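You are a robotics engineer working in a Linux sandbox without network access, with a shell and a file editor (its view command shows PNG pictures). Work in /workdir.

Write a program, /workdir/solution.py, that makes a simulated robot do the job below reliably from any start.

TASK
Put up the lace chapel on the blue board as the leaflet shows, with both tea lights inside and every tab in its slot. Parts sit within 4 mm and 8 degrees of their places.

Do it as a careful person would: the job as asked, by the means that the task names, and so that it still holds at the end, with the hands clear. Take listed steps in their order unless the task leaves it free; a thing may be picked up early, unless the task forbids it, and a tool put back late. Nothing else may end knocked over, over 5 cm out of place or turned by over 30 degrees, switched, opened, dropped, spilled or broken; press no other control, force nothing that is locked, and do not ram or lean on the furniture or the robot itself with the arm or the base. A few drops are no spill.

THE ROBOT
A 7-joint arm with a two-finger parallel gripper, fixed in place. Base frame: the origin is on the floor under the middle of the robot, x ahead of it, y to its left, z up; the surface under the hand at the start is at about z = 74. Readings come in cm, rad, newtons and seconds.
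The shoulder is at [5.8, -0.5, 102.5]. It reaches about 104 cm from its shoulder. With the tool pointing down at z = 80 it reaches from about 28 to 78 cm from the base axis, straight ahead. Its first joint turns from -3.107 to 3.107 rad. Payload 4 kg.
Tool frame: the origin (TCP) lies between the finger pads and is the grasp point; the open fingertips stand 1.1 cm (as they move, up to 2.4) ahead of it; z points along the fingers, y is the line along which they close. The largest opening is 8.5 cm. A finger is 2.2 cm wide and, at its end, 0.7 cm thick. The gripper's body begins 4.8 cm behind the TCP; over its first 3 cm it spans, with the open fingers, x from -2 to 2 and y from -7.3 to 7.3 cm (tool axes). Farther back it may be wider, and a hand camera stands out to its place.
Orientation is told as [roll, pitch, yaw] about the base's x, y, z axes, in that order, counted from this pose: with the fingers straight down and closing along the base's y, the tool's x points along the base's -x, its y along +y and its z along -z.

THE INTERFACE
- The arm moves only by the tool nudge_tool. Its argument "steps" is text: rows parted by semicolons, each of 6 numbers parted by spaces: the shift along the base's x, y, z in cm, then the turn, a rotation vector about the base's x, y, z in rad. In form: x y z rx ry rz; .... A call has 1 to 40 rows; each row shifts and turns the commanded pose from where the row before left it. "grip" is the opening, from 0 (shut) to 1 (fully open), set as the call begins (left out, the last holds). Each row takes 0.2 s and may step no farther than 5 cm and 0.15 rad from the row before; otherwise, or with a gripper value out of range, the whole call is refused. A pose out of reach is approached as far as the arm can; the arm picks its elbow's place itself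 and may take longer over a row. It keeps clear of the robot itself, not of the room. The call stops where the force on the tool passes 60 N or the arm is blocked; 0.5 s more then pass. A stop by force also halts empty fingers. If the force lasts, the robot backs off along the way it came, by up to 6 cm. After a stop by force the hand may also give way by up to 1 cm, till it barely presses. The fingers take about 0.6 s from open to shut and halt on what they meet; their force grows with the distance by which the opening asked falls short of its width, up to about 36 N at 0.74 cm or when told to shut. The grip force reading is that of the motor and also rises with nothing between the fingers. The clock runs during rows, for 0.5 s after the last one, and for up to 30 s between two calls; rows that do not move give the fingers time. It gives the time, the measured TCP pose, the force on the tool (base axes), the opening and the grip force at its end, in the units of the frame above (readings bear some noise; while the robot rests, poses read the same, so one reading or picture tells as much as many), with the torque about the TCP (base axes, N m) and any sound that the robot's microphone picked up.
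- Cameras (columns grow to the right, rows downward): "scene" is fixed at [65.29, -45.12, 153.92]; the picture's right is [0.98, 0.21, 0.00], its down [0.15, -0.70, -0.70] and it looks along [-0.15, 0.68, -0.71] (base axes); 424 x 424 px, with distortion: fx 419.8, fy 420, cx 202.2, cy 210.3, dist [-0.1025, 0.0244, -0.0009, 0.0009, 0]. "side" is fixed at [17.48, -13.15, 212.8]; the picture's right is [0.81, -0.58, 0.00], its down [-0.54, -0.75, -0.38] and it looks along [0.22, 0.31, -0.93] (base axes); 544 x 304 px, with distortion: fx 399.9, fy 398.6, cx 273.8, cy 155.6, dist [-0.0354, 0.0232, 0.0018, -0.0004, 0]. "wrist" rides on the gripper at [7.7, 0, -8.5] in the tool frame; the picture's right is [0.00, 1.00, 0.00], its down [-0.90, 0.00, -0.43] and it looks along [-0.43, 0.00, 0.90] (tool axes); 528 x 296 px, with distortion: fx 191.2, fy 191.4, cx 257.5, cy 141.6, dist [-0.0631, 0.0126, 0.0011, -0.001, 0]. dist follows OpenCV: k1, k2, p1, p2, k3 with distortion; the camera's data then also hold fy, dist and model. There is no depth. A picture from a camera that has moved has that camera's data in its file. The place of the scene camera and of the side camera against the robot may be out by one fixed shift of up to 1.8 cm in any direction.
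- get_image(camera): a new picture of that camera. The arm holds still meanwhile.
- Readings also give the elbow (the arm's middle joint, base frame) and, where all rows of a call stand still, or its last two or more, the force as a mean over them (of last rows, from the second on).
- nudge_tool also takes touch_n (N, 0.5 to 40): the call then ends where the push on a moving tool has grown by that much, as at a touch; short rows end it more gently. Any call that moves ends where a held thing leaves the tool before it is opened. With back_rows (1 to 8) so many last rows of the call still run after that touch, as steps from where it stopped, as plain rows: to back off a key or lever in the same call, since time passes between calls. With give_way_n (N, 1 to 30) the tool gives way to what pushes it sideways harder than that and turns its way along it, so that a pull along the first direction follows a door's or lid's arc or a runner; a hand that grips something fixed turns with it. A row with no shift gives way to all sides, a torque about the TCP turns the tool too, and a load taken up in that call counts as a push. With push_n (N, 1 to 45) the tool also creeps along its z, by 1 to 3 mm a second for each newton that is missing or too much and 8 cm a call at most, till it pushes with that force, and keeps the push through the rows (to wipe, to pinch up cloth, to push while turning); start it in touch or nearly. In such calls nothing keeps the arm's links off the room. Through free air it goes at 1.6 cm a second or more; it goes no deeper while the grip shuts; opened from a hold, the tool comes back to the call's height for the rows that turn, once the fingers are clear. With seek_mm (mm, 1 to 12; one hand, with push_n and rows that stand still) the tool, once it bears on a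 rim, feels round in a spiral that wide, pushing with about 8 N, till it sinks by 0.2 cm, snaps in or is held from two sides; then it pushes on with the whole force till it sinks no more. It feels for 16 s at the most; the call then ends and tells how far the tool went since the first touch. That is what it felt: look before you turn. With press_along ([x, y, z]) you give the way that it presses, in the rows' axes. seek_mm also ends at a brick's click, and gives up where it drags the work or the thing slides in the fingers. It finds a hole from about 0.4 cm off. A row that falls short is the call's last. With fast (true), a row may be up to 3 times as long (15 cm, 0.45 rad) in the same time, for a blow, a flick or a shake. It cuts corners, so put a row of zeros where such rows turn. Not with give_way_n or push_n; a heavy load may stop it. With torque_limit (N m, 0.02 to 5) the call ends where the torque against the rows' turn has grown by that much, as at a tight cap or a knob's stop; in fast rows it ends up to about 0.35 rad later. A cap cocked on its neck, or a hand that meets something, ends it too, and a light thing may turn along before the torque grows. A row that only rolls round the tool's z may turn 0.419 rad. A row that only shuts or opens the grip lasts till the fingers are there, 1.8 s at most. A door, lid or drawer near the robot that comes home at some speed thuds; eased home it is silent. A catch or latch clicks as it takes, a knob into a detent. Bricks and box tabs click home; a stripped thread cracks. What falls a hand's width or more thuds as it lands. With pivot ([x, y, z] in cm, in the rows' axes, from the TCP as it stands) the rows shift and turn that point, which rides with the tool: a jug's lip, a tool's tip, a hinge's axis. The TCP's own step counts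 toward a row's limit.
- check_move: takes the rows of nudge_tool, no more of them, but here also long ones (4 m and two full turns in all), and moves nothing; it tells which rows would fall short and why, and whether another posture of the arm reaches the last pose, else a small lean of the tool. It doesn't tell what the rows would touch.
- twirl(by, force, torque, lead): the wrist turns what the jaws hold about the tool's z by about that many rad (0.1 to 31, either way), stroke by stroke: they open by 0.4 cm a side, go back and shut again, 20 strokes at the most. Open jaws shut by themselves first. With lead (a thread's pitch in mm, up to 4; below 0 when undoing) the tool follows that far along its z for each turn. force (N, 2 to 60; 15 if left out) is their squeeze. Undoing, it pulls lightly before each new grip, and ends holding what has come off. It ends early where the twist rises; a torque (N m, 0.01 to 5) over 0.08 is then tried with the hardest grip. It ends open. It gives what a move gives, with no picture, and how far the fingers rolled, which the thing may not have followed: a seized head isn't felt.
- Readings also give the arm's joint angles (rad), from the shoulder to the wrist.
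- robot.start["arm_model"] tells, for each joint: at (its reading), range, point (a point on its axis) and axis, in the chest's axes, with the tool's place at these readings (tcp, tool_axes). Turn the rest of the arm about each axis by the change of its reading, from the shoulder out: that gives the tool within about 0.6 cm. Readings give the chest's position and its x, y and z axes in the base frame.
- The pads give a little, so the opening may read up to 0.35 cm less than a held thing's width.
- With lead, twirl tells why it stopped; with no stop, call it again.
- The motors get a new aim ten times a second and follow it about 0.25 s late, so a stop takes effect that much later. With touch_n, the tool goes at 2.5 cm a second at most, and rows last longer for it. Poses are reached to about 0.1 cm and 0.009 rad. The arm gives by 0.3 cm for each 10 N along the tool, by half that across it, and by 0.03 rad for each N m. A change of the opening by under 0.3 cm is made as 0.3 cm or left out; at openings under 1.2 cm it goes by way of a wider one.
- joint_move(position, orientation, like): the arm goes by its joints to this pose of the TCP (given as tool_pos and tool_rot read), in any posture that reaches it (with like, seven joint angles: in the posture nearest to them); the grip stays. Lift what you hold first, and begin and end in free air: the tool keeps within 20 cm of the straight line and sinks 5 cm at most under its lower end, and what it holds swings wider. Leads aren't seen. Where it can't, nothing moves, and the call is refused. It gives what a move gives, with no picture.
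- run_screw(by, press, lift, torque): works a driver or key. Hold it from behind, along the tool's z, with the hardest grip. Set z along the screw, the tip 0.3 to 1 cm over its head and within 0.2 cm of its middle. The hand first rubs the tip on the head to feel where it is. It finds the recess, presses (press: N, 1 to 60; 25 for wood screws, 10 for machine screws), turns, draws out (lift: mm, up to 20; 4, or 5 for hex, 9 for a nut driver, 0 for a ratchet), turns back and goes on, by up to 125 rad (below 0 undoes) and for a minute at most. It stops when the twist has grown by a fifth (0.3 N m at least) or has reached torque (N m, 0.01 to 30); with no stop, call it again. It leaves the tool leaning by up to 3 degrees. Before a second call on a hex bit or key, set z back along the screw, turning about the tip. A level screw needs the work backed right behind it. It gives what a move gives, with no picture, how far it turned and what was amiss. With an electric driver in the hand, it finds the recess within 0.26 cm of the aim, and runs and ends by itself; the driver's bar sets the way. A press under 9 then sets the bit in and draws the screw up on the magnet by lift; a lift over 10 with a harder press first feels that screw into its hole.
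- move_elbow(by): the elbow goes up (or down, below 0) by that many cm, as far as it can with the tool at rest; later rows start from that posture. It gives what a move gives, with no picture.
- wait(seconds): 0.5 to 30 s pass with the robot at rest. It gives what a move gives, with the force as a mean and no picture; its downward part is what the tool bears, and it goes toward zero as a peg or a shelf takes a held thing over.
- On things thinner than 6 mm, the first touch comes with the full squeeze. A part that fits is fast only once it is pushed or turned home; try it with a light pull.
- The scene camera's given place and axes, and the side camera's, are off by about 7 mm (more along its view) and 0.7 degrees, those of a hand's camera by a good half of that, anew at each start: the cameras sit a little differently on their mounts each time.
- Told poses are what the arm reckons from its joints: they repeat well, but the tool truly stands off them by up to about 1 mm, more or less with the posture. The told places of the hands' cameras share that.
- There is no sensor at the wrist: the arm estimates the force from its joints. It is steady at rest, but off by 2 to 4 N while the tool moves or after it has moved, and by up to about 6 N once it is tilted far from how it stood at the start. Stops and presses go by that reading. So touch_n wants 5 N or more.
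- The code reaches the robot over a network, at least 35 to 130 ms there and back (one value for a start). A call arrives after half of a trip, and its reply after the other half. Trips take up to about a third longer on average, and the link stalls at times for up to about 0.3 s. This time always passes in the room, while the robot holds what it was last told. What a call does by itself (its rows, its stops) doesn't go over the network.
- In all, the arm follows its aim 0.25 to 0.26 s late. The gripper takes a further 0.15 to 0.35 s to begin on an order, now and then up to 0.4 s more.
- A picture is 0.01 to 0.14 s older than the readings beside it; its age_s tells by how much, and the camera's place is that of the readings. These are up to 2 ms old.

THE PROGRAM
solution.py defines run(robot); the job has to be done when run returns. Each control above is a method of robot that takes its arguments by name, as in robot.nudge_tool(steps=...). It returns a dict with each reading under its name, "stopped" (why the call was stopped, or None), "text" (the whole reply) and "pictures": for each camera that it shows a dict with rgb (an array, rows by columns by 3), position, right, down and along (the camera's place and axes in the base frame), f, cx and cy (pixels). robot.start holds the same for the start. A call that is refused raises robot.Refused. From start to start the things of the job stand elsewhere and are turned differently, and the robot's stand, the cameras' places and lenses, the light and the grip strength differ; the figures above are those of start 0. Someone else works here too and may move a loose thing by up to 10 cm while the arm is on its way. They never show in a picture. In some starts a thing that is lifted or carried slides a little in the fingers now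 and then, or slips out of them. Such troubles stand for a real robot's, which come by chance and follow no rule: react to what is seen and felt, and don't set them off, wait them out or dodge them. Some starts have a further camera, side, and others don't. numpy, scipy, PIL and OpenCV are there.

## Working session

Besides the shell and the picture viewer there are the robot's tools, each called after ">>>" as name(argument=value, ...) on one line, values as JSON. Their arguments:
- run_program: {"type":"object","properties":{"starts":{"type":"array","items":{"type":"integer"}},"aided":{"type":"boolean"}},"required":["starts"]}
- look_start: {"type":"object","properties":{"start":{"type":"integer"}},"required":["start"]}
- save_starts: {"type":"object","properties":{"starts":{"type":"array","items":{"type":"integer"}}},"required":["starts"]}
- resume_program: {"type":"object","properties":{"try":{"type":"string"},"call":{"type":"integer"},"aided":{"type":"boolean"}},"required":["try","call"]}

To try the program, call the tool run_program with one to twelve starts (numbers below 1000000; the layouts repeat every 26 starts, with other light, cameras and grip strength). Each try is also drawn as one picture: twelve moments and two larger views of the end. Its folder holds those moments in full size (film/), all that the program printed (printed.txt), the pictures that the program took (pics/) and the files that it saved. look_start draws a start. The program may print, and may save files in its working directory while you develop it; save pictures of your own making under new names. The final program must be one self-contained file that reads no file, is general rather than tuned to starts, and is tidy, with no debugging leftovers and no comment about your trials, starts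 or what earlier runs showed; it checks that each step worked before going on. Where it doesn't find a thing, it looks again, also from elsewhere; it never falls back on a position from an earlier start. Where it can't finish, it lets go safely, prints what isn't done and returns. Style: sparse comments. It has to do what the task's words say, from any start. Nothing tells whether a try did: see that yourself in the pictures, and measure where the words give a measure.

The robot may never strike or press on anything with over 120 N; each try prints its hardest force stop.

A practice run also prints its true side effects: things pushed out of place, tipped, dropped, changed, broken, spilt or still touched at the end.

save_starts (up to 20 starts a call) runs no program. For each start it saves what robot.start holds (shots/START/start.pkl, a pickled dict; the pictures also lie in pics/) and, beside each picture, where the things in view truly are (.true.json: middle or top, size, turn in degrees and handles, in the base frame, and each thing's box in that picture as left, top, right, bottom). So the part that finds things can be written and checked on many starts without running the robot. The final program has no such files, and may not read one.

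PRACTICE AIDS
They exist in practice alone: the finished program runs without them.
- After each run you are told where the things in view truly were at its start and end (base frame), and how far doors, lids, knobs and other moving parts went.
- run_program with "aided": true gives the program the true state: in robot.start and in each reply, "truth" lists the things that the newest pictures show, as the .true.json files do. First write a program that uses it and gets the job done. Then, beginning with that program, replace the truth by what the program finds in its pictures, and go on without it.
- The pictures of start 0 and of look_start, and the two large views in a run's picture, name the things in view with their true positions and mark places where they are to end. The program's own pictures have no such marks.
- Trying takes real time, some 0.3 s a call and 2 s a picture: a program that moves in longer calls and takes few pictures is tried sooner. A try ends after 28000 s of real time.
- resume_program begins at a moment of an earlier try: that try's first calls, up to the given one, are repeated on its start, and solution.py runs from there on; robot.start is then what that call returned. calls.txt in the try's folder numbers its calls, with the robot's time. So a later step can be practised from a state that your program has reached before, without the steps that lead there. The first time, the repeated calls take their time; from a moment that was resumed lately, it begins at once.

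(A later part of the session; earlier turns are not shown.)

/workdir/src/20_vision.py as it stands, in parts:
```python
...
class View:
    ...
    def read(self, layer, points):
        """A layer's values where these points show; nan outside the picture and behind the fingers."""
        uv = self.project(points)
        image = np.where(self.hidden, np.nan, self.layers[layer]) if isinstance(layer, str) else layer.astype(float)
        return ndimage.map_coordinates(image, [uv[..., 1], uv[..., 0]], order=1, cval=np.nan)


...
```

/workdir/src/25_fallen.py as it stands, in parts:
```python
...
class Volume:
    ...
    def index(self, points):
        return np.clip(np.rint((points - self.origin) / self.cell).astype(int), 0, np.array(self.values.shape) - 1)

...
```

>>> run_program(starts=[580,581,582,583,584,585,586,587,588,589,590,591])

```text
start 580: the program ran to its end; ended at 1374 s after 968 calls; force stops 0; side effects: none; picture: runs/052_start580/film.png
truly, at the start (base frame, cm): blue slotted board middle [39.2, -24.0, 75.1], turned -105.0 degrees; lace fence middle [31.0, 0.3, 76.8], turned -87.0 degrees; lace fence middle [34.8, 0.5, 76.8], turned -87.0 degrees; lace fence middle [38.6, 0.7, 76.8], turned -87.0 degrees; lace fence middle [42.4, 0.9, 76.8], turned -87.0 degrees; tall lace wall middle [46.3, 1.1, 81.1], turned -87.0 degrees; tall lace wall middle [50.1, 1.3, 81.1], turned -87.0 degrees; tall lace wall middle [53.9, 1.5, 81.1], turned -87.0 degrees; tall lace wall middle [57.7, 1.7, 81.1], turned -87.0 degrees; lace fir middle [34.4, -50.4, 79.2], turned -87.0 degrees; lace fir middle [38.2, -50.2, 79.2], turned -87.0 degrees; lace fir middle [42.0, -50.0, 79.2], turned -87.0 degrees; long lace wall middle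 [45.8, -49.9, 77.9], turned -87.0 degrees; long lace wall middle [49.6, -49.7, 77.9], turned -87.0 degrees; lace gable middle [53.4, -49.5, 79.9], turned -87.0 degrees; lace gable middle [57.2, -49.3, 79.9], turned -87.0 degrees
truly, at the end (base frame, cm): blue slotted board middle [39.2, -24.0, 75.1], turned -105.0 degrees; lace fence middle [34.7, -17.0, 76.8], turned 75.0 degrees; lace fence middle [36.4, -10.8, 76.8], turned 75.0 degrees; lace fence middle [31.8, -27.8, 76.8], turned -105.0 degrees; lace fence middle [30.1, -33.9, 76.8], turned -105.0 degrees; tall lace wall middle [41.1, -17.4, 81.1], turned -105.0 degrees; tall lace wall middle [44.4, -15.5, 81.1], turned -15.0 degrees; tall lace wall middle [43.0, -20.7, 81.1], turned -15.0 degrees; tall lace wall middle [46.3, -18.8, 81.1], turned -105.0 degrees; lace fir middle [41.0, -38.4, 79.2], turned -105.0 degrees; lace fir middle [47.1, -12.2, 79.2], turned 75.0 degrees; lace fir middle [35.2, -36.8, 79.2], turned -105.0 degrees; long lace wall middle [37.4, -27.6, 77.9], turned -105.0 degrees; long lace wall middle [44.4, -29.4, 77.9], turned -105.0 degrees; lace gable middle [39.4, -33.8, 79.9], turned -15.0 degrees; lace gable middle [42.3, -23.2, 79.9], turned -15.0 degrees
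The chapel is up.

start 581: the program ran to its end; ended at 832 s after 635 calls; force stops 0; side effects: none; picture: runs/052_start581/film.png
truly, at the start (base frame, cm): blue slotted board middle [43.4, -23.8, 75.1], turned 176.0 degrees; lace fence middle [38.0, -6.7, 76.8], turned -83.0 degrees; lace fence middle [41.8, -6.2, 76.8], turned -83.0 degrees; lace fence middle [45.6, -5.8, 76.8], turned -83.0 degrees; lace fence middle [49.3, -5.3, 76.8], turned -83.0 degrees; tall lace wall middle [53.2, -4.9, 81.1], turned -83.0 degrees; tall lace wall middle [57.0, -4.4, 81.1], turned -83.0 degrees; tall lace wall middle [60.8, -4.0, 81.1], turned -83.0 degrees; tall lace wall middle [64.6, -3.5, 81.1], turned -83.0 degrees; lace fir middle [33.8, -51.5, 79.2], turned -102.0 degrees; lace fir middle [37.5, -52.2, 79.2], turned -102.0 degrees; lace fir middle [41.2, -53.0, 79.2], turned -102.0 degrees; long lace wall middle [45.0, -53.8, 77.9], turned -102.0 degrees; long lace wall middle [48.7, -54.6, 77.9], turned -102.0 degrees; lace gable middle [52.4, -55.3, 79.9], turned -102.0 degrees; lace gable middle [56.1, -56.1, 79.9], turned -102.0 degrees
truly, at the end (base frame, cm): blue slotted board middle [43.3, -23.7, 75.1], turned 176.0 degrees; lace fence middle [49.3, -17.9, 76.8], turned 176.0 degrees; lace fence middle [55.7, -18.4, 76.8], turned -4.0 degrees; lace fence middle [31.7, -16.7, 76.8], turned -4.0 degrees; lace fence middle [38.1, -17.2, 76.8], turned -4.0 degrees; tall lace wall middle [47.2, -26.8, 81.1], turned -94.0 degrees; tall lace wall middle [52.6, -27.2, 81.1], turned -94.0 degrees; tall lace wall middle [49.7, -29.7, 81.1], turned -4.0 degrees; tall lace wall middle [50.0, -24.4, 81.1], turned -4.0 degrees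; lace fir middle [29.6, -28.3, 79.2], turned -4.0 degrees; lace fir middle [56.4, -29.1, 79.2], turned -4.0 degrees; lace fir middle [29.9, -22.3, 79.2], turned -4.0 degrees; long lace wall middle [39.0, -29.9, 77.9], turned -4.0 degrees; long lace wall middle [39.5, -22.7, 77.9], turned -4.0 degrees; lace gable middle [44.7, -26.7, 79.9], turned -94.0 degrees; lace gable middle [33.7, -25.9, 79.9], turned 86.0 degrees
The chapel is up.

start 582: the program ran to its end; ended at 816 s after 595 calls; force stops 0; side effects: none; picture: runs/052_start582/film.png
truly, at the start (base frame, cm): blue slotted board middle [46.4, -27.4, 75.1], turned -156.0 degrees; lace fence middle [30.1, -7.2, 76.8], turned -88.0 degrees; lace fence middle [33.9, -7.1, 76.8], turned -88.0 degrees; lace fence middle [37.7, -6.9, 76.8], turned -88.0 degrees; lace fence middle [41.5, -6.8, 76.8], turned -88.0 degrees; tall lace wall middle [45.5, -6.6, 81.1], turned -88.0 degrees; tall lace wall middle [49.3, -6.4, 81.1], turned -88.0 degrees; tall lace wall middle [53.1, -6.3, 81.1], turned -88.0 degrees; tall lace wall middle [56.9, -6.1, 81.1], turned -88.0 degrees; lace fir middle [39.1, -58.4, 79.2], turned -86.0 degrees; lace fir middle [42.9, -58.2, 79.2], turned -86.0 degrees; lace fir middle [46.7, -57.9, 79.2], turned -86.0 degrees; long lace wall middle [50.5, -57.6, 77.9], turned -86.0 degrees; long lace wall middle [54.3, -57.4, 77.9], turned -86.0 degrees; lace gable middle [58.1, -57.1, 79.9], turned -86.0 degrees; lace gable middle [61.9, -56.8, 79.9], turned -86.0 degrees
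truly, at the end (base frame, cm): blue slotted board middle [46.3, -27.3, 75.1], turned -157.0 degrees; lace fence middle [49.0, -19.4, 76.8], turned -157.0 degrees; lace fence middle [54.9, -16.8, 76.8], turned 24.0 degrees; lace fence middle [38.7, -23.8, 76.8], turned 23.0 degrees; lace fence middle [32.8, -26.4, 76.8], turned 23.0 degrees; tall lace wall middle [51.2, -28.3, 81.1], turned -67.0 degrees; tall lace wall middle [52.6, -24.7, 81.1], turned 24.0 degrees; tall lace wall middle [56.1, -26.1, 81.1], turned -67.0 degrees; tall lace wall middle [54.8, -29.6, 81.1], turned 23.0 degrees; lace fir middle [33.8, -32.2, 79.2], turned 23.0 degrees; lace fir middle [36.2, -37.6, 79.2], turned 23.0 degrees; lace fir middle [60.4, -26.1, 79.2], turned -157.0 degrees; long lace wall middle [42.5, -28.1, 77.9], turned 23.0 degrees; long lace wall middle [45.2, -34.7, 77.9], turned 23.0 degrees; lace gable middle [48.9, -29.2, 79.9], turned -67.0 degrees; lace gable middle [38.8, -33.5, 79.9], turned 113.0 degrees
The chapel is up.

start 583: the program ran to its end; ended at 813 s after 591 calls; force stops 0; side effects: none; picture: runs/052_start583/film.png
truly, at the start (base frame, cm): blue slotted board middle [63.2, 21.0, 75.1], turned 52.0 degrees; lace fence middle [37.4, 27.6, 76.8], turned -53.0 degrees; lace fence middle [40.4, 29.9, 76.8], turned -53.0 degrees; lace fence middle [43.5, 32.1, 76.8], turned -53.0 degrees; lace fence middle [46.5, 34.4, 76.8], turned -53.0 degrees; tall lace wall middle [49.7, 36.8, 81.1], turned -53.0 degrees; tall lace wall middle [52.7, 39.0, 81.1], turned -53.0 degrees; tall lace wall middle [55.8, 41.3, 81.1], turned -53.0 degrees; tall lace wall middle [58.8, 43.6, 81.1], turned -53.0 degrees; lace fir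 middle [66.1, -3.1, 79.2], turned -47.0 degrees; lace fir middle [68.9, -0.5, 79.2], turned -47.0 degrees; lace fir middle [71.7, 2.1, 79.2], turned -47.0 degrees; long lace wall middle [74.5, 4.7, 77.9], turned -47.0 degrees; long lace wall middle [77.3, 7.3, 77.9], turned -47.0 degrees; lace gable middle [80.1, 9.8, 79.9], turned -47.0 degrees; lace gable middle [82.8, 12.4, 79.9], turned -47.0 degrees
truly, at the end (base frame, cm): blue slotted board middle [63.1, 21.0, 75.1], turned 53.0 degrees; lace fence middle [64.6, 12.8, 76.8], turned -128.0 degrees; lace fence middle [71.4, 21.7, 76.8], turned -127.0 degrees; lace fence middle [60.7, 7.7, 76.8], turned -128.0 degrees; lace fence middle [75.3, 26.7, 76.8], turned -128.0 degrees; tall lace wall middle [58.3, 19.5, 81.1], turned 143.0 degrees; tall lace wall middle [58.8, 15.6, 81.1], turned -127.0 degrees; tall lace wall middle [55.1, 15.2, 81.1], turned 143.0 degrees; tall lace wall middle [54.6, 19.0, 81.1], turned -128.0 degrees; lace fir middle [51.3, 13.1, 79.2], turned -128.0 degrees; lace fir middle [66.8, 34.9, 79.2], turned 53.0 degrees; lace fir middle [71.6, 31.3, 79.2], turned 52.0 degrees; long lace wall middle [66.1, 23.6, 77.9], turned 52.0 degrees; long lace wall middle [60.3, 28.0, 77.9], turned 53.0 degrees; lace gable middle [66.5, 30.2, 79.9], turned -37.0 degrees; lace gable middle [59.8, 21.4, 79.9], turned -37.0 degrees
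The chapel is up.

start 584: the program ran to its end; ended at 832 s after 619 calls; force stops 0; side effects: none; picture: runs/052_start584/film.png
truly, at the start (base frame, cm): blue slotted board middle [57.8, 20.2, 75.1], turned -47.0 degrees; lace fence middle [32.1, 27.1, 76.8], turned -47.0 degrees; lace fence middle [34.9, 29.7, 76.8], turned -47.0 degrees; lace fence middle [37.7, 32.3, 76.8], turned -47.0 degrees; lace fence middle [40.4, 34.9, 76.8], turned -47.0 degrees; tall lace wall middle [43.3, 37.6, 81.1], turned -47.0 degrees; tall lace wall middle [46.1, 40.2, 81.1], turned -47.0 degrees; tall lace wall middle [48.9, 42.8, 81.1], turned -47.0 degrees; tall lace wall middle [51.6, 45.4, 81.1], turned -47.0 degrees; lace fir middle [64.1, -11.3, 79.2], turned -50.0 degrees; lace fir middle [67.0, -8.9, 79.2], turned -50.0 degrees; lace fir middle [69.9, -6.5, 79.2], turned -50.0 degrees; long lace wall middle [72.8, -4.0, 77.9], turned -50.0 degrees; long lace wall middle [75.7, -1.6, 77.9], turned -50.0 degrees; lace gable middle [78.7, 0.8, 79.9], turned -50.0 degrees; lace gable middle [81.6, 3.3, 79.9], turned -50.0 degrees
truly, at the end (base frame, cm): blue slotted board middle [57.8, 20.3, 75.1], turned -47.0 degrees; lace fence middle [49.5, 20.1, 76.8], turned 133.0 degrees; lace fence middle [45.1, 24.9, 76.8], turned -47.0 degrees; lace fence middle [57.0, 12.0, 76.8], turned 133.0 degrees; lace fence middle [61.4, 7.3, 76.8], turned 133.0 degrees; tall lace wall middle [57.0, 25.1, 81.1], turned -137.0 degrees; tall lace wall middle [53.2, 25.3, 81.1], turned 133.0 degrees; tall lace wall middle [53.4, 29.1, 81.1], turned -137.0 degrees; tall lace wall middle [57.2, 29.0, 81.1], turned 132.0 degrees; lace fir middle [66.5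, 10.1, 79.2], turned -47.0 degrees; lace fir middle [52.0, 33.1, 79.2], turned 133.0 degrees; lace fir middle [70.9, 14.2, 79.2], turned -47.0 degrees; long lace wall middle [59.8, 16.9, 77.9], turned -47.0 degrees; long lace wall middle [65.1, 21.7, 77.9], turned -47.0 degrees; lace gable middle [66.2, 15.2, 79.9], turned 43.0 degrees; lace gable middle [58.7, 23.3, 79.9], turned 43.0 degrees
The chapel is up.

start 585: the program ran to its end; ended at 1113 s after 725 calls; force stops 0; side effects: none; picture: runs/052_start585/film.png
truly, at the start (base frame, cm): blue slotted board middle [46.3, -10.4, 75.1], turned -172.0 degrees; lace fence middle [35.5, 9.2, 76.8], turned -91.0 degrees; lace fence middle [39.3, 9.1, 76.8], turned -91.0 degrees; lace fence middle [43.1, 9.0, 76.8], turned -91.0 degrees; lace fence middle [46.9, 9.0, 76.8], turned -91.0 degrees; tall lace wall middle [50.8, 8.9, 81.1], turned -91.0 degrees; tall lace wall middle [54.6, 8.8, 81.1], turned -91.0 degrees; tall lace wall middle [58.4, 8.7, 81.1], turned -91.0 degrees; tall lace wall middle [62.2, 8.6, 81.1], turned -91.0 degrees; lace fir middle [35.2, -29.8, 79.2], turned -92.0 degrees; lace fir middle [39.0, -30.0, 79.2], turned -92.0 degrees; lace fir middle [42.8, -30.1, 79.2], turned -92.0 degrees; long lace wall middle [46.6, -30.2, 77.9], turned -92.0 degrees; long lace wall middle [50.4, -30.4, 77.9], turned -92.0 degrees; lace gable middle [54.1, -30.5, 79.9], turned -92.0 degrees; lace gable middle [57.9, -30.6, 79.9], turned -92.0 degrees
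truly, at the end (base frame, cm): blue slotted board middle [46.4, -10.3, 75.1], turned -172.0 degrees; lace fence middle [57.3, -2.4, 76.8], turned -172.0 degrees; lace fence middle [33.6, -6.0, 76.8], turned -172.0 degrees; lace fence middle [51.0, -3.4, 76.8], turned 8.0 degrees; lace fence middle [40.0, -5.0, 76.8], turned -172.0 degrees; tall lace wall middle [50.8, -12.5, 81.1], turned 99.0 degrees; tall lace wall middle [53.1, -9.5, 81.1], turned -172.0 degrees; tall lace wall middle [56.2, -11.7, 81.1], turned 98.0 degrees; tall lace wall middle [53.9, -14.7, 81.1], turned -172.0 degrees; lace fir middle [33.0, -11.8, 79.2], turned -172.0 degrees; lace fir middle [33.9, -17.7, 79.2], turned 9.0 degrees; lace fir middle [60.3, -12.8, 79.2], turned 8.0 degrees; long lace wall middle [43.4, -17.2, 77.9], turned 8.0 degrees; long lace wall middle [42.4, -10.1, 77.9], turned 8.0 degrees; lace gable middle [37.5, -14.5, 79.9], turned -82.0 degrees; lace gable middle [48.3, -12.9, 79.9], turned -82.0 degrees
The chapel is up.

start 586: the program ran to its end; ended at 888 s after 661 calls; force stops 0; side effects: none; picture: runs/052_start586/film.png
truly, at the start (base frame, cm): blue slotted board middle [47.7, -35.3, 75.1], turned 5.0 degrees; lace fence middle [32.9, -6.8, 76.8], turned -116.0 degrees; lace fence middle [36.3, -8.5, 76.8], turned -116.0 degrees; lace fence middle [39.7, -10.1, 76.8], turned -116.0 degrees; lace fence middle [43.2, -11.7, 76.8], turned -116.0 degrees; tall lace wall middle [46.7, -13.4, 81.1], turned -116.0 degrees; tall lace wall middle [50.1, -15.1, 81.1], turned -116.0 degrees; tall lace wall middle [53.6, -16.7, 81.1], turned -116.0 degrees; tall lace wall middle [57.0, -18.4, 81.1], turned -116.0 degrees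; lace fir middle [37.5, -53.8, 79.2], turned -96.0 degrees; lace fir middle [41.3, -54.2, 79.2], turned -96.0 degrees; lace fir middle [45.0, -54.6, 79.2], turned -96.0 degrees; long lace wall middle [48.8, -55.0, 77.9], turned -96.0 degrees; long lace wall middle [52.6, -55.4, 77.9], turned -96.0 degrees; lace gable middle [56.4, -55.8, 79.9], turned -96.0 degrees; lace gable middle [60.2, -56.2, 79.9], turned -96.0 degrees
truly, at the end (base frame, cm): blue slotted board middle [47.6, -35.2, 75.1], turned 5.0 degrees; lace fence middle [42.6, -41.9, 76.8], turned 5.0 degrees; lace fence middle [53.7, -40.9, 76.8], turned -175.0 degrees; lace fence middle [36.3, -42.5, 76.8], turned -175.0 degrees; lace fence middle [60.1, -40.3, 76.8], turned -175.0 degrees; tall lace wall middle [43.2, -32.9, 81.1], turned 95.0 degrees; tall lace wall middle [37.9, -33.2, 81.2], turned 95.0 degrees; tall lace wall middle [40.7, -35.7, 81.2], turned -175.0 degrees; tall lace wall middle [40.4, -30.4, 81.1], turned -175.0 degrees; lace fir middle [33.8, -32.0, 79.2], turned -175.0 degrees; lace fir middle [60.4, -28.5, 79.2], turned 5.0 degrees; lace fir middle [61.1, -34.5, 79.2], turned 5.0 degrees; long lace wall middle [51.6, -35.7, 77.9], turned 5.0 degrees; long lace wall middle [50.9, -28.5, 77.9], turned 5.0 degrees; lace gable middle [56.7, -31.6, 79.9], turned -85.0 degrees; lace gable middle [45.8, -32.6, 79.9], turned 95.0 degrees
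The chapel is up.

start 587: the program ran to its end; ended at 885 s after 595 calls; force stops 0; side effects: none; picture: runs/052_start587/film.png
truly, at the start (base frame, cm): blue slotted board middle [48.5, -22.6, 75.1], turned -14.0 degrees; lace fence middle [34.4, 1.0, 76.8], turned -94.0 degrees; lace fence middle [38.2, 0.7, 76.8], turned -94.0 degrees; lace fence middle [42.0, 0.4, 76.8], turned -94.0 degrees; lace fence middle [45.8, 0.1, 76.8], turned -94.0 degrees; tall lace wall middle [49.7, -0.2, 81.1], turned -94.0 degrees; tall lace wall middle [53.5, -0.4, 81.1], turned -94.0 degrees; tall lace wall middle [57.3, -0.7, 81.1], turned -94.0 degrees; tall lace wall middle [61.1, -1.0, 81.1], turned -94.0 degrees; lace fir middle [33.3, -42.4, 79.2], turned -94.0 degrees; lace fir middle [37.1, -42.7, 79.2], turned -94.0 degrees; lace fir middle [40.9, -42.9, 79.2], turned -94.0 degrees; long lace wall middle [44.6, -43.2, 77.9], turned -94.0 degrees; long lace wall middle [48.4, -43.4, 77.9], turned -94.0 degrees; lace gable middle [52.2, -43.7, 79.9], turned -94.0 degrees; lace gable middle [56.0, -43.9, 79.9], turned -94.0 degrees
truly, at the end (base frame, cm): blue slotted board middle [48.5, -22.5, 75.1], turned -14.0 degrees; lace fence middle [41.7, -27.2, 76.8], turned -14.0 degrees; lace fence middle [52.5, -29.9, 76.8], turned 166.0 degrees; lace fence middle [58.7, -31.4, 76.8], turned 166.0 degrees; lace fence middle [35.4, -25.7, 76.8], turned 166.0 degrees; tall lace wall middle [45.2, -18.8, 81.1], turned 76.0 degrees; tall lace wall middle [41.9, -20.8, 81.1], turned 166.0 degrees; tall lace wall middle [40.0, -17.5, 81.1], turned 76.0 degrees; tall lace wall middle [43.3, -15.6, 81.1], turned 167.0 degrees; lace fir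 middle [61.5, -26.2, 79.2], turned -13.0 degrees; lace fir middle [62.9, -20.4, 79.2], turned -14.0 degrees; lace fir middle [36.6, -15.0, 79.2], turned 166.0 degrees; long lace wall middle [52.1, -24.3, 77.9], turned -14.0 degrees; long lace wall middle [53.9, -17.3, 77.9], turned -14.0 degrees; lace gable middle [47.7, -19.4, 79.9], turned -104.0 degrees; lace gable middle [58.4, -22.0, 79.9], turned -104.0 degrees
The chapel is up.

start 588: the program ran to its end; ended at 1527 s after 904 calls; force stops 0; side effects: none; picture: runs/052_start588/film.png
truly, at the start (base frame, cm): blue slotted board middle [46.3, -14.9, 75.1], turned 161.0 degrees; lace fence middle [31.9, 4.0, 76.8], turned -90.0 degrees; lace fence middle [35.7, 4.0, 76.8], turned -90.0 degrees; lace fence middle [39.5, 4.0, 76.8], turned -90.0 degrees; lace fence middle [43.3, 4.0, 76.8], turned -90.0 degrees; tall lace wall middle [47.2, 4.0, 81.1], turned -90.0 degrees; tall lace wall middle [51.0, 4.0, 81.1], turned -90.0 degrees; tall lace wall middle [54.8, 4.0, 81.1], turned -90.0 degrees; tall lace wall middle [58.6, 4.0, 81.1], turned -90.0 degrees; lace fir middle [40.3, -45.1, 79.2], turned -110.0 degrees; lace fir middle [43.9, -46.4, 79.2], turned -110.0 degrees; lace fir middle [47.5, -47.7, 79.2], turned -110.0 degrees; long lace wall middle [51.0, -49.0, 77.9], turned -110.0 degrees; long lace wall middle [54.6, -50.4, 77.9], turned -110.0 degrees; lace gable middle [58.2, -51.7, 79.9], turned -110.0 degrees; lace gable middle [61.7, -53.0, 79.9], turned -110.0 degrees
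truly, at the end (base frame, cm): blue slotted board middle [46.2, -14.9, 75.1], turned 161.0 degrees; lace fence middle [53.6, -10.8, 76.8], turned 161.0 degrees; lace fence middle [59.6, -12.9, 76.8], turned 161.0 degrees; lace fence middle [43.0, -7.2, 76.8], turned -19.0 degrees; lace fence middle [36.9, -5.1, 76.8], turned 161.0 degrees; tall lace wall middle [49.2, -18.9, 81.1], turned 71.0 degrees; tall lace wall middle [52.6, -17.1, 81.1], turned 161.0 degrees; tall lace wall middle [54.2, -20.6, 81.1], turned 71.0 degrees; tall lace wall middle [50.8, -22.3, 81.1], turned 161.0 degrees; lace fir middle [57.4, -23.4, 79.2], turned -19.0 degrees; lace fir middle [33.7, -10.1, 79.2], turned 161.0 degrees; lace fir middle [31.8, -15.8, 79.2], turned -19.0 degrees; long lace wall middle [40.4, -19.7, 77.9], turned -19.0 degrees; long lace wall middle [42.8, -12.9, 77.9], turned -19.0 degrees; lace gable middle [36.4, -14.5, 79.9], turned 71.0 degrees; lace gable middle [46.8, -18.1, 79.9], turned 71.0 degrees
The chapel is up.

start 589: the program ran to its end; ended at 889 s after 639 calls; force stops 0; side effects: none; picture: runs/052_start589/film.png
truly, at the start (base frame, cm): blue slotted board middle [52.6, 32.6, 75.1], turned -45.0 degrees; lace fence middle [25.2, 36.6, 76.8], turned -42.0 degrees; lace fence middle [27.7, 39.4, 76.8], turned -42.0 degrees; lace fence middle [30.3, 42.3, 76.8], turned -42.0 degrees; lace fence middle [32.8, 45.1, 76.8], turned -42.0 degrees; tall lace wall middle [35.4, 48.0, 81.1], turned -42.0 degrees; tall lace wall middle [37.9, 50.9, 81.1], turned -42.0 degrees; tall lace wall middle [40.4, 53.7, 81.1], turned -42.0 degrees; tall lace wall middle [43.0, 56.6, 81.1], turned -42.0 degrees; lace fir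 middle [65.9, 1.7, 79.2], turned -37.0 degrees; lace fir middle [68.2, 4.7, 79.2], turned -37.0 degrees; lace fir middle [70.5, 7.8, 79.2], turned -37.0 degrees; long lace wall middle [72.8, 10.8, 77.9], turned -37.0 degrees; long lace wall middle [75.1, 13.8, 77.9], turned -37.0 degrees; lace gable middle [77.3, 16.9, 79.9], turned -37.0 degrees; lace gable middle [79.6, 19.9, 79.9], turned -37.0 degrees
truly, at the end (base frame, cm): blue slotted board middle [52.4, 32.3, 75.1], turned -46.0 degrees; lace fence middle [44.1, 32.0, 76.8], turned 134.0 degrees; lace fence middle [39.6, 36.6, 76.8], turned -46.0 degrees; lace fence middle [51.8, 24.0, 76.8], turned 134.0 degrees; lace fence middle [56.3, 19.4, 76.8], turned 134.0 degrees; tall lace wall middle [51.5, 37.2, 81.1], turned -136.0 degrees; tall lace wall middle [47.8, 41.1, 81.1], turned -136.0 degrees; tall lace wall middle [47.7, 37.3, 81.1], turned 134.0 degrees; tall lace wall middle [51.6, 41.0, 81.1], turned 134.0 degrees; lace fir middle [46.3, 45.1, 79.2], turned 134.0 degrees; lace fir middle [61.4, 22.4, 79.2], turned -46.0 degrees; lace fir middle [65.7, 26.5, 79.2], turned -46.0 degrees; long lace wall middle [54.5, 29.0, 77.9], turned -46.0 degrees; long lace wall middle [59.7, 34.0, 77.9], turned -46.0 degrees; lace gable middle [60.9, 27.5, 79.9], turned 44.0 degrees; lace gable middle [53.2, 35.4, 79.9], turned 44.0 degrees
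The chapel is up.

start 590: the program ran to its end; ended at 1244 s after 1032 calls; force stops 0; side effects: none; picture: runs/052_start590/film.png
truly, at the start (base frame, cm): blue slotted board middle [52.7, 30.1, 75.1], turned -40.0 degrees; lace fence middle [28.8, 39.0, 76.8], turned -44.0 degrees; lace fence middle [31.4, 41.7, 76.8], turned -44.0 degrees; lace fence middle [34.1, 44.4, 76.8], turned -44.0 degrees; lace fence middle [36.7, 47.1, 76.8], turned -44.0 degrees; tall lace wall middle [39.5, 49.9, 81.1], turned -44.0 degrees; tall lace wall middle [42.1, 52.7, 81.1], turned -44.0 degrees; tall lace wall middle [44.8, 55.4, 81.1], turned -44.0 degrees; tall lace wall middle [47.4, 58.1, 81.1], turned -44.0 degrees; lace fir middle [70.1, 3.8, 79.2], turned -37.0 degrees; lace fir middle [72.4, 6.8, 79.2], turned -37.0 degrees; lace fir middle [74.6, 9.9, 79.2], turned -37.0 degrees; long lace wall middle [76.9, 12.9, 77.9], turned -37.0 degrees; long lace wall middle [79.2, 16.0, 77.9], turned -37.0 degrees; lace gable middle [81.5, 19.0, 79.9], turned -37.0 degrees; lace gable middle [83.8, 22.1, 79.9], turned -37.0 degrees
truly, at the end (base frame, cm): blue slotted board middle [53.0, 30.5, 75.1], turned -41.0 degrees; lace fence middle [44.7, 29.4, 76.8], turned 139.0 degrees; lace fence middle [39.8, 33.6, 76.8], turned -41.0 degrees; lace fence middle [53.1, 22.1, 76.8], turned 139.0 degrees; lace fence middle [58.0, 17.9, 76.8], turned 139.0 degrees; tall lace wall middle [51.7, 35.3, 81.1], turned -131.0 degrees; tall lace wall middle [47.6, 38.7, 81.2], turned -131.0 degrees; tall lace wall middle [51.4, 39.1, 81.1], turned 139.0 degrees; tall lace wall middle [48.0, 35.0, 81.2], turned -41.0 degrees; lace fir middle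 [45.8, 42.6, 79.2], turned 139.0 degrees; lace fir middle [66.7, 25.9, 79.2], turned -41.0 degrees; lace fir middle [62.8, 21.3, 79.2], turned -41.0 degrees; long lace wall middle [55.3, 27.3, 77.9], turned -41.0 degrees; long lace wall middle [60.1, 32.7, 77.9], turned -41.0 degrees; lace gable middle [53.6, 33.7, 79.9], turned 49.0 degrees; lace gable middle [61.9, 26.5, 79.9], turned 49.0 degrees
The chapel is up.

start 591: the program ran to its end; ended at 933 s after 636 calls; force stops 0; side effects: none; picture: runs/052_start591/film.png
truly, at the start (base frame, cm): blue slotted board middle [59.0, 30.8, 75.1], turned -23.0 degrees; lace fence middle [27.3, 32.5, 76.8], turned -44.0 degrees; lace fence middle [29.9, 35.2, 76.8], turned -44.0 degrees; lace fence middle [32.5, 38.0, 76.8], turned -44.0 degrees; lace fence middle [35.2, 40.7, 76.8], turned -44.0 degrees; tall lace wall middle [37.9, 43.6, 81.1], turned -44.0 degrees; tall lace wall middle [40.5, 46.3, 81.1], turned -44.0 degrees; tall lace wall middle [43.2, 49.0, 81.1], turned -44.0 degrees; tall lace wall middle [45.8, 51.8, 81.1], turned -44.0 degrees; lace fir middle [64.7, -1.0, 79.2], turned -49.0 degrees; lace fir middle [67.6, 1.5, 79.2], turned -49.0 degrees; lace fir middle [70.5, 4.0, 79.2], turned -49.0 degrees; long lace wall middle [73.4, 6.5, 77.9], turned -49.0 degrees; long lace wall middle [76.3, 9.0, 77.9], turned -49.0 degrees; lace gable middle [79.1, 11.4, 79.9], turned -49.0 degrees; lace gable middle [82.0, 13.9, 79.9], turned -49.0 degrees
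truly, at the end (base frame, cm): blue slotted board middle [58.9, 30.8, 75.1], turned -23.0 degrees; lace fence middle [51.3, 27.3, 76.8], turned 156.0 degrees; lace fence middle [61.6, 22.9, 76.8], turned 156.0 degrees; lace fence middle [67.4, 20.3, 76.8], turned 157.0 degrees; lace fence middle [45.5, 29.8, 76.8], turned 156.0 degrees; tall lace wall middle [52.8, 33.5, 81.1], turned 156.0 degrees; tall lace wall middle [56.3, 35.0, 81.1], turned -114.0 degrees; tall lace wall middle [51.3, 37.1, 81.1], turned -113.0 degrees; tall lace wall middle [54.8, 38.5, 81.1], turned 157.0 degrees; lace fir middle [48.4, 40.2, 79.2], turned 157.0 degrees; lace fir middle [71.0, 25.0, 79.2], turned -23.0 degrees; lace fir middle [73.4, 30.5, 79.2], turned -23.0 degrees; long lace wall middle [62.2, 28.5, 77.9], turned -23.0 degrees; long lace wall middle [65.0, 35.1, 77.9], turned -23.0 degrees; lace gable middle [68.7, 29.6, 79.9], turned 67.0 degrees; lace gable middle [58.6, 34.0, 79.9], turned 67.0 degrees
The chapel is up.
```

```bash
cd /workdir; cat fq.py; cat fv.py; cat fm.py; ls runs/052_start580 runs/052_start580/film; ls runs/052_start580/pics | wc -l
```

```text
import glob, json, numpy as np
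from PIL import Image
from multiprocessing import Pool
from solution import *
END={
544:"46.0 -10.3 -6|39.8 -15.9 51.0 -17.1 57.4 -17.7 33.5 -15.3 39.2 -9.4 36.9 -6.5 39.9 -4.1 42.2 -7.1 33.2 -4.5 59.9 -6.2 59.4 -12.2 49.9 -11.5 50.6 -4.4 55.7 -8.5 44.7 -7.3",
545:"60.0 23.2 -125|58.1 31.3 61.7 36.5 51.7 22.2 48.0 16.8 68.4 25.6 64.6 24.9 63.9 28.7 67.7 29.4 71.3 31.6 56.8 9.0 51.9 12.4 63.0 16.3 57.1 20.4 63.1 22.9 56.9 13.9",
546:"55.4 22.1 -136|59.7 35.0 47.1 22.7 42.4 18.3 55.1 30.5 60.3 23.0 60.4 26.8 64.2 26.7 64.1 22.9 68.1 28.2 49.6 8.9 45.4 13.2 57.0 14.8 52.0 20.0 50.5 13.6 58.5 21.3",
547:"48.0 -20.2 -104.5|45.0 -7.0 43.4 -13.2 40.6 -24.0 39.0 -30.2 51.7 -16.9 49.8 -13.6 53.0 -11.6 55.0 -14.9 49.9 -34.6 44.1 -33.0 55.7 -8.3 46.2 -23.7 53.2 -25.5 48.4 -30.0 51.1 -19.3",
548:"61.2 10.6 -123|59.1 18.7 62.5 24.0 53.0 9.3 49.5 3.9 65.8 12.5 65.0 16.3 68.7 17.1 69.5 13.3 58.5 -3.7 53.5 -0.4 72.3 19.4 58.4 7.7 64.5 3.8 58.5 1.2 64.4 10.4",
549:"49.2 28.7 -65|38.5 37.0 41.2 31.2 45.9 21.0 48.6 15.3 50.1 33.6 46.4 34.9 47.8 38.4 51.3 37.2 47.7 42.8 54.4 16.3 59.8 18.8 50.1 24.8 56.7 27.8 55.6 21.3 51.0 31.4",
550:"49.7 -22.7 177|55.6 -16.8 44.5 -16.2 38.1 -15.8 62.0 -17.1 53.7 -25.6 56.5 -23.1 59.0 -26.0 56.2 -28.5 62.8 -27.9 36.0 -27.4 36.3 -21.4 45.4 -28.8 45.8 -21.6 40.0 -24.9 51.1 -25.6",
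551:"47.4 28.0 -40|34.2 31.1 47.7 19.6 39.2 26.9 52.6 15.5 42.3 32.5 41.9 36.3 46.0 32.9 45.8 36.6 61.2 23.5 57.3 19.0 40.1 40.1 49.8 24.9 54.5 30.4 56.4 24.1 48.0 31.2",
552:"45.1 25.7 134|57.9 21.5 53.5 26.0 45.6 34.0 41.2 38.6 46.0 20.8 49.7 20.7 49.8 16.9 45.9 17.0 31.8 31.4 51.3 13.0 36.1 35.6 37.9 24.0 43.0 29.0 36.6 30.4 44.3 22.6",
553:"45.7 26.4 -40|32.5 29.2 37.5 25.1 51.0 14.0 46.1 18.0 44.3 31.2 40.5 30.8 40.2 34.6 44.0 34.9 38.3 38.3 55.7 17.5 59.6 22.1 48.2 23.3 52.8 28.9 54.8 22.6 46.3 29.5",
554:"39.3 -24.0 -105|34.7 -17.0 36.4 -10.8 30.1 -34.0 31.8 -27.8 41.1 -17.5 43.0 -20.7 44.5 -15.6 46.3 -18.8 41.1 -38.3 47.1 -12.3 35.3 -36.8 44.4 -29.4 37.5 -27.5 39.5 -33.8 42.4 -23.2",
555:"43.3 -23.8 176|49.4 -18.0 38.2 -17.3 31.7 -16.8 55.8 -18.5 47.2 -26.8 50.1 -24.4 52.6 -27.3 49.7 -29.8 29.6 -28.4 56.4 -29.2 30.0 -22.4 39.0 -30.0 39.5 -22.8 44.8 -26.8 33.8 -26.0"}
def load(p):
    d=json.load(open(p[:-4]+'.json')); d['rgb']=np.array(Image.open(p).convert('RGB')); return d
def one(n):
    b,p=END[n].split('|'); b=np.array(b.split(),float); p=np.array(p.split(),float).reshape(-1,2)
    B=Thing('board',flat(b[0],b[1],np.radians(b[2]),TABLE))
    slots=[s for s in B.seats if s.kind in PANELS]
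    S=np.array([s.pose[:2,3] for s in slots]); D=norm(p[:,None]-S,axis=-1)
    out=f'{n} panels {len(set(D.argmin(1)))} max {10*D.min(1).max():.1f}mm'
    ps=sorted(glob.glob(f'runs/042_start{n}/pics/*_wrist.png'),key=lambda p:int(p.split('/')[-1].split('_')[0]))
    ps=ps[-open(f'runs/042_start{n}/calls.txt').read().count('get_image'):]
    share,mount,B.local=calibrate([View(load(q),0,np.eye(4)) for q in ps[6:14]],B.pose,slots)
    V=[View(load(q),1.3,mount) for q in ps[-4:]]
    tops=[s for s in B.seats if s.kind in('roof','spire')]
    for s in tops:
        for v in V: v.hide([carry(o.pose,hull(o.kind)) for o in tops if o is not s])
        f=refine(V,s.kind,s.pose,free=ANY); e=gap(s.pose@shift(middle(s.kind)),f.pose@shift(middle(s.kind)))
        out+=f' | {s.kind} {10*norm(e[:3]):.1f}mm {np.degrees(norm(e[3:])):.1f}deg ({f.share:.2f})'
    tiles=[]
    for s in [s for s in B.seats if s.kind=='tea light']:
        best=None
        for q in ps[22:]:
            d=json.load(open(q[:-4]+'.json')); r=np.array(d['position'])-s.pose[:3,3]
            if norm(r[:2])>0.5*r[2]: continue
            v=View(load(q),1.3,mount)
            if np.nan_to_num(v.read('pale',carry(s.pose,circle(1.25,1.8,8)))).mean()<0.6: continue
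            f=refine([v],'tea light',s.pose,reaches=(0.5,0.25))
            if f.count>=24: best=(q,f,v)
        if best:
            out+=f" | light {10*away(s.pose,best[1].pose):.1f}mm @{best[0].split('/')[-1][:3]}"
            c=np.rint(best[2].project(carry(s.pose,[0,0,1.]))).astype(int)
            tiles.append(cv2.resize(np.pad(best[2].lens['rgb'],((40,40),(40,40),(0,0)))[c[1]:c[1]+80,c[0]:c[0]+80],(160,160),interpolation=cv2.INTER_CUBIC))
        else: out+=' | light ?'; tiles.append(np.zeros((160,160,3),np.uint8))
    return out,np.hstack(tiles)
if __name__=='__main__':
    R=Pool(4).map(one,sorted(END))
    for o,_ in R: print(o)
    Image.fromarray(np.vstack([np.hstack([t for _,t in R[i:i+4]]) for i in (0,4,8)])).save('v/a.png')
import sys, glob, numpy as np
from PIL import Image, ImageDraw
runs = sorted(glob.glob(sys.argv[1]))[int(sys.argv[2]):int(sys.argv[3])]
W,H=400,224
im = Image.new('RGB',(4*W,len(runs)*H))
for j,r in enumerate(runs):
    ps = sorted(glob.glob(r+'/pics/*_wrist.png'), key=lambda p:int(p.split('/')[-1].split('_')[0]))[-4:]
    for i,p in enumerate(ps):
        a = Image.open(p).convert('RGB').crop((64,0,464,224))
        ImageDraw.Draw(a).text((3,3), r[-3:], fill='yellow')
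        im.paste(a,(i*W,j*H))
im.save(sys.argv[4])
import sys, glob, re, json, numpy as np
from PIL import Image, ImageDraw
tiles=[]
for r in sorted(glob.glob(sys.argv[1])):
    L=[l.split() for l in open(r+'/calls.txt')]
    L=[l for l in L if l[3]!='move_elbow']
    s=''.join({'nudge_tool':'n','get_image':'I','joint_move':'J'}[l[3]] for l in L)
    ps = sorted(glob.glob(r+'/pics/*_wrist.png'), key=lambda p:int(p.split('/')[-1].split('_')[0]))
    ps = ps[-s.count('I'):]
    for m in list(re.finditer(r'(nI){6,}',s))[1:]:
        k=s[:m.start()].count('I')
        a=Image.open(ps[k]).convert('RGB').crop((64,0,464,224))
        ImageDraw.Draw(a).text((3,3), r[-3:]+' '+L[m.start()][1], fill='yellow')
        tiles.append(a)
im=Image.new('RGB',(1600,224*((len(tiles)+3)//4)))
for i,a in enumerate(tiles): im.paste(a,(400*(i%4),224*(i//4)))
im.save('v/a.png')
runs/052_start580:
calls.txt
film
film.png
pics
printed.txt
solution.py

runs/052_start580/film:
00_0s.png
01_46s.png
02_104s.png
03_150s.png
04_220s.png
05_307s.png
06_470s.png
07_661s.png
08_821s.png
09_963s.png
10_1201s.png
11_1374s.png
384
```

View /workdir/runs/052_start580/film.png

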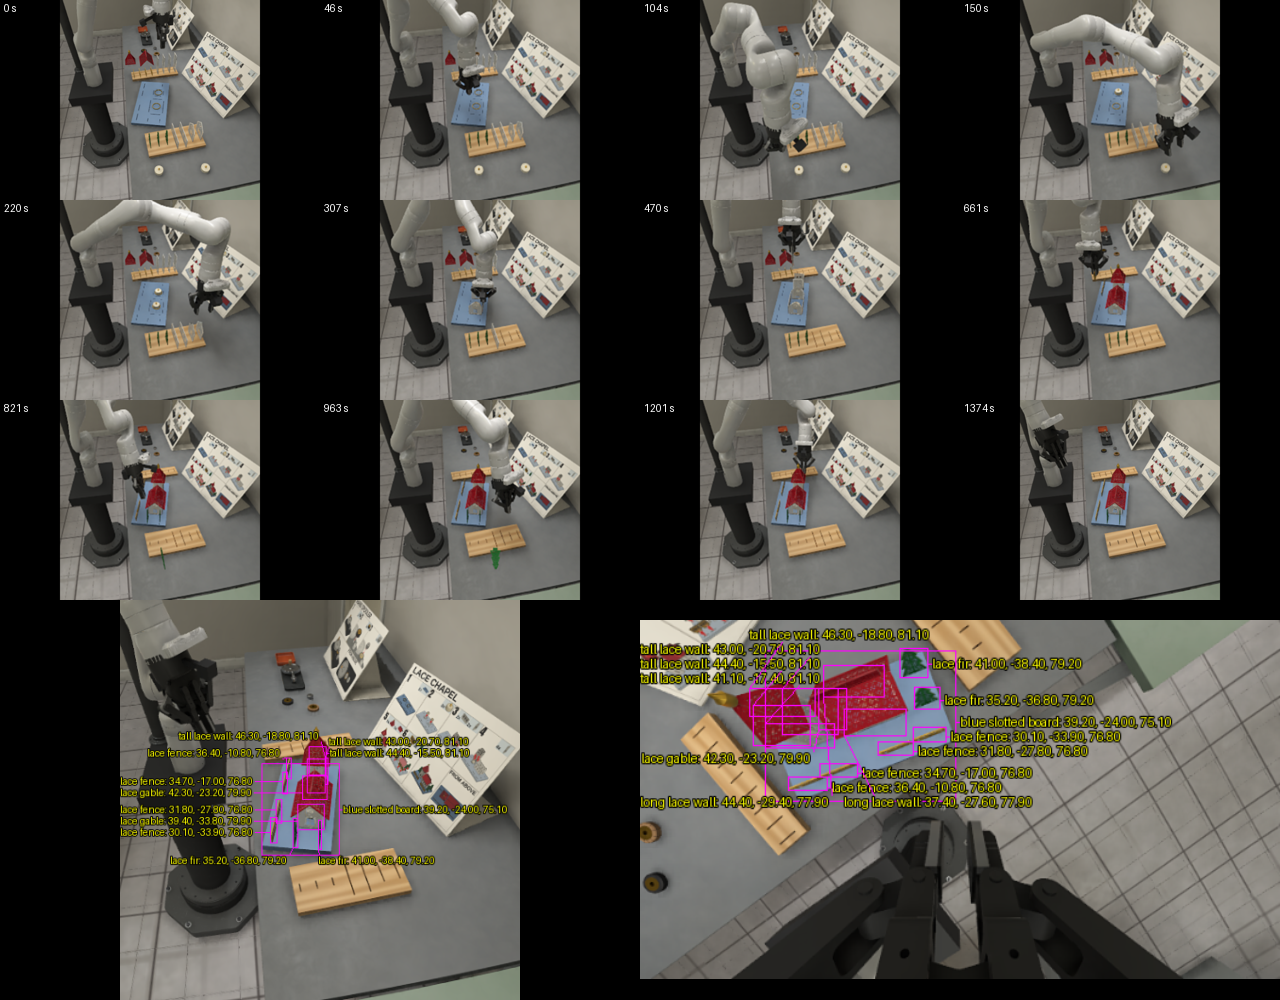

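```bash
cd /workdir && python3 - <<'E'
s=open('fq.py').read()
i=s.index('END={'); j=s.index('def load')
END='''END={
580:"39.2 -24.0 -105|34.7 -17.0 36.4 -10.8 31.8 -27.8 30.1 -33.9 41.1 -17.4 44.4 -15.5 43.0 -20.7 46.3 -18.8 41.0 -38.4 47.1 -12.2 35.2 -36.8 37.4 -27.6 44.4 -29.4 39.4 -33.8 42.3 -23.2",
581:"43.3 -23.7 176|49.3 -17.9 55.7 -18.4 31.7 -16.7 38.1 -17.2 47.2 -26.8 52.6 -27.2 49.7 -29.7 50.0 -24.4 29.6 -28.3 56.4 -29.1 29.9 -22.3 39.0 -29.9 39.5 -22.7 44.7 -26.7 33.7 -25.9",
582:"46.3 -27.3 -156.6|49.0 -19.4 54.9 -16.8 38.7 -23.8 32.8 -26.4 51.2 -28.3 52.6 -24.7 56.1 -26.1 54.8 -29.6 33.8 -32.2 36.2 -37.6 60.4 -26.1 42.5 -28.1 45.2 -34.7 48.9 -29.2 38.8 -33.5",
583:"63.1 21.0 52.5|64.6 12.8 71.4 21.7 60.7 7.7 75.3 26.7 58.3 19.5 58.8 15.6 55.1 15.2 54.6 19.0 51.3 13.1 66.8 34.9 71.6 31.3 66.1 23.6 60.3 28.0 66.5 30.2 59.8 21.4",
584:"57.8 20.3 -47.3|49.5 20.1 45.1 24.9 57.0 12.0 61.4 7.3 57.0 25.1 53.2 25.3 53.4 29.1 57.2 29.0 66.5 10.1 52.0 33.1 70.9 14.2 59.8 16.9 65.1 21.7 66.2 15.2 58.7 23.3",
585:"46.4 -10.3 -171.7|57.3 -2.4 33.6 -6.0 51.0 -3.4 40.0 -5.0 50.8 -12.5 53.1 -9.5 56.2 -11.7 53.9 -14.7 33.0 -11.8 33.9 -17.7 60.3 -12.8 43.4 -17.2 42.4 -10.1 37.5 -14.5 48.3 -12.9",
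586:"47.6 -35.2 5|42.6 -41.9 53.7 -40.9 36.3 -42.5 60.1 -40.3 43.2 -32.9 37.9 -33.2 40.7 -35.7 40.4 -30.4 33.8 -32.0 60.4 -28.5 61.1 -34.5 51.6 -35.7 50.9 -28.5 56.7 -31.6 45.8 -32.6",
587:"48.5 -22.5 -13.7|41.7 -27.2 52.5 -29.9 58.7 -31.4 35.4 -25.7 45.2 -18.8 41.9 -20.8 40.0 -17.5 43.3 -15.6 61.5 -26.2 62.9 -20.4 36.6 -15.0 52.1 -24.3 53.9 -17.3 47.7 -19.4 58.4 -22.0",
588:"46.2 -14.9 161|53.6 -10.8 59.6 -12.9 43.0 -7.2 36.9 -5.1 49.2 -18.9 52.6 -17.1 54.2 -20.6 50.8 -22.3 57.4 -23.4 33.7 -10.1 31.8 -15.8 40.4 -19.7 42.8 -12.9 36.4 -14.5 46.8 -18.1",
589:"52.4 32.3 -46|44.1 32.0 39.6 36.6 51.8 24.0 56.3 19.4 51.5 37.2 47.8 41.1 47.7 37.3 51.6 41.0 46.3 45.1 61.4 22.4 65.7 26.5 54.5 29.0 59.7 34.0 60.9 27.5 53.2 35.4",
590:"53.0 30.5 -41|44.7 29.4 39.8 33.6 53.1 22.1 58.0 17.9 51.7 35.3 47.6 38.7 51.4 39.1 48.0 35.0 45.8 42.6 66.7 25.9 62.8 21.3 55.3 27.3 60.1 32.7 53.6 33.7 61.9 26.5",
591:"58.9 30.8 -23.5|51.3 27.3 61.6 22.9 67.4 20.3 45.5 29.8 52.8 33.5 56.3 35.0 51.3 37.1 54.8 38.5 48.4 40.2 71.0 25.0 73.4 30.5 62.2 28.5 65.0 35.1 68.7 29.6 58.6 34.0"}
'''
open('fq52.py','w').write((s[:i]+END+s[j:]).replace('042_','052_').replace('ps[-4:]','ps[-7:]'))
E
rm -f v/a.png; python3 fq52.py; python3 fv.py 'runs/052_*' 0 6 v/b.png; python3 fv.py 'runs/052_*' 6 12 v/c.png
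```

```text
580 panels 15 max 1.7mm | spire 1.2mm 1.3deg (0.87) | roof 0.7mm 1.0deg (0.88) | light 0.1mm @284 | light 0.5mm @410
581 panels 15 max 2.4mm | spire 2.6mm 1.5deg (0.81) | roof 1.8mm 0.9deg (0.90) | light 0.7mm @180 | light 0.8mm @378
582 panels 15 max 1.4mm | spire 2.3mm 1.7deg (0.93) | roof 1.3mm 0.6deg (0.90) | light 1.1mm @267 | light 1.1mm @357
583 panels 15 max 1.6mm | spire 2.5mm 1.6deg (0.80) | roof 2.1mm 1.0deg (0.83) | light 0.4mm @324 | light 0.7mm @354
584 panels 15 max 1.6mm | spire 1.1mm 1.5deg (0.83) | roof 1.1mm 0.6deg (0.91) | light 0.9mm @264 | light 0.6mm @353
585 panels 15 max 1.8mm | spire 7.6mm 15.6deg (0.91) | roof 1.1mm 0.5deg (0.94) | light 0.3mm @324 | light 1.1mm @383
586 panels 15 max 2.2mm | spire 1.7mm 1.4deg (0.85) | roof 0.9mm 1.1deg (0.97) | light 1.4mm @374 | light 0.9mm @476
587 panels 15 max 1.7mm | spire 0.9mm 1.8deg (0.89) | roof 1.1mm 0.8deg (0.85) | light 0.4mm @324 | light 0.9mm @354
588 panels 15 max 1.8mm | spire 2.2mm 1.5deg (0.92) | roof 2.0mm 1.3deg (0.90) | light 1.2mm @264 | light 1.1mm @354
589 panels 15 max 1.6mm | spire 4.3mm 3.0deg (0.92) | roof 3.6mm 0.7deg (0.93) | light 0.3mm @276 | light 1.5mm @420
590 panels 15 max 2.1mm | spire 7.9mm 1.4deg (0.75) | roof 5.4mm 1.1deg (0.84) | light ? | light 3.5mm @710
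591 panels 15 max 1.8mm | spire 2.1mm 2.4deg (0.86) | roof 1.5mm 1.1deg (0.82) | light 1.5mm @281 | light 0.5mm @341
```

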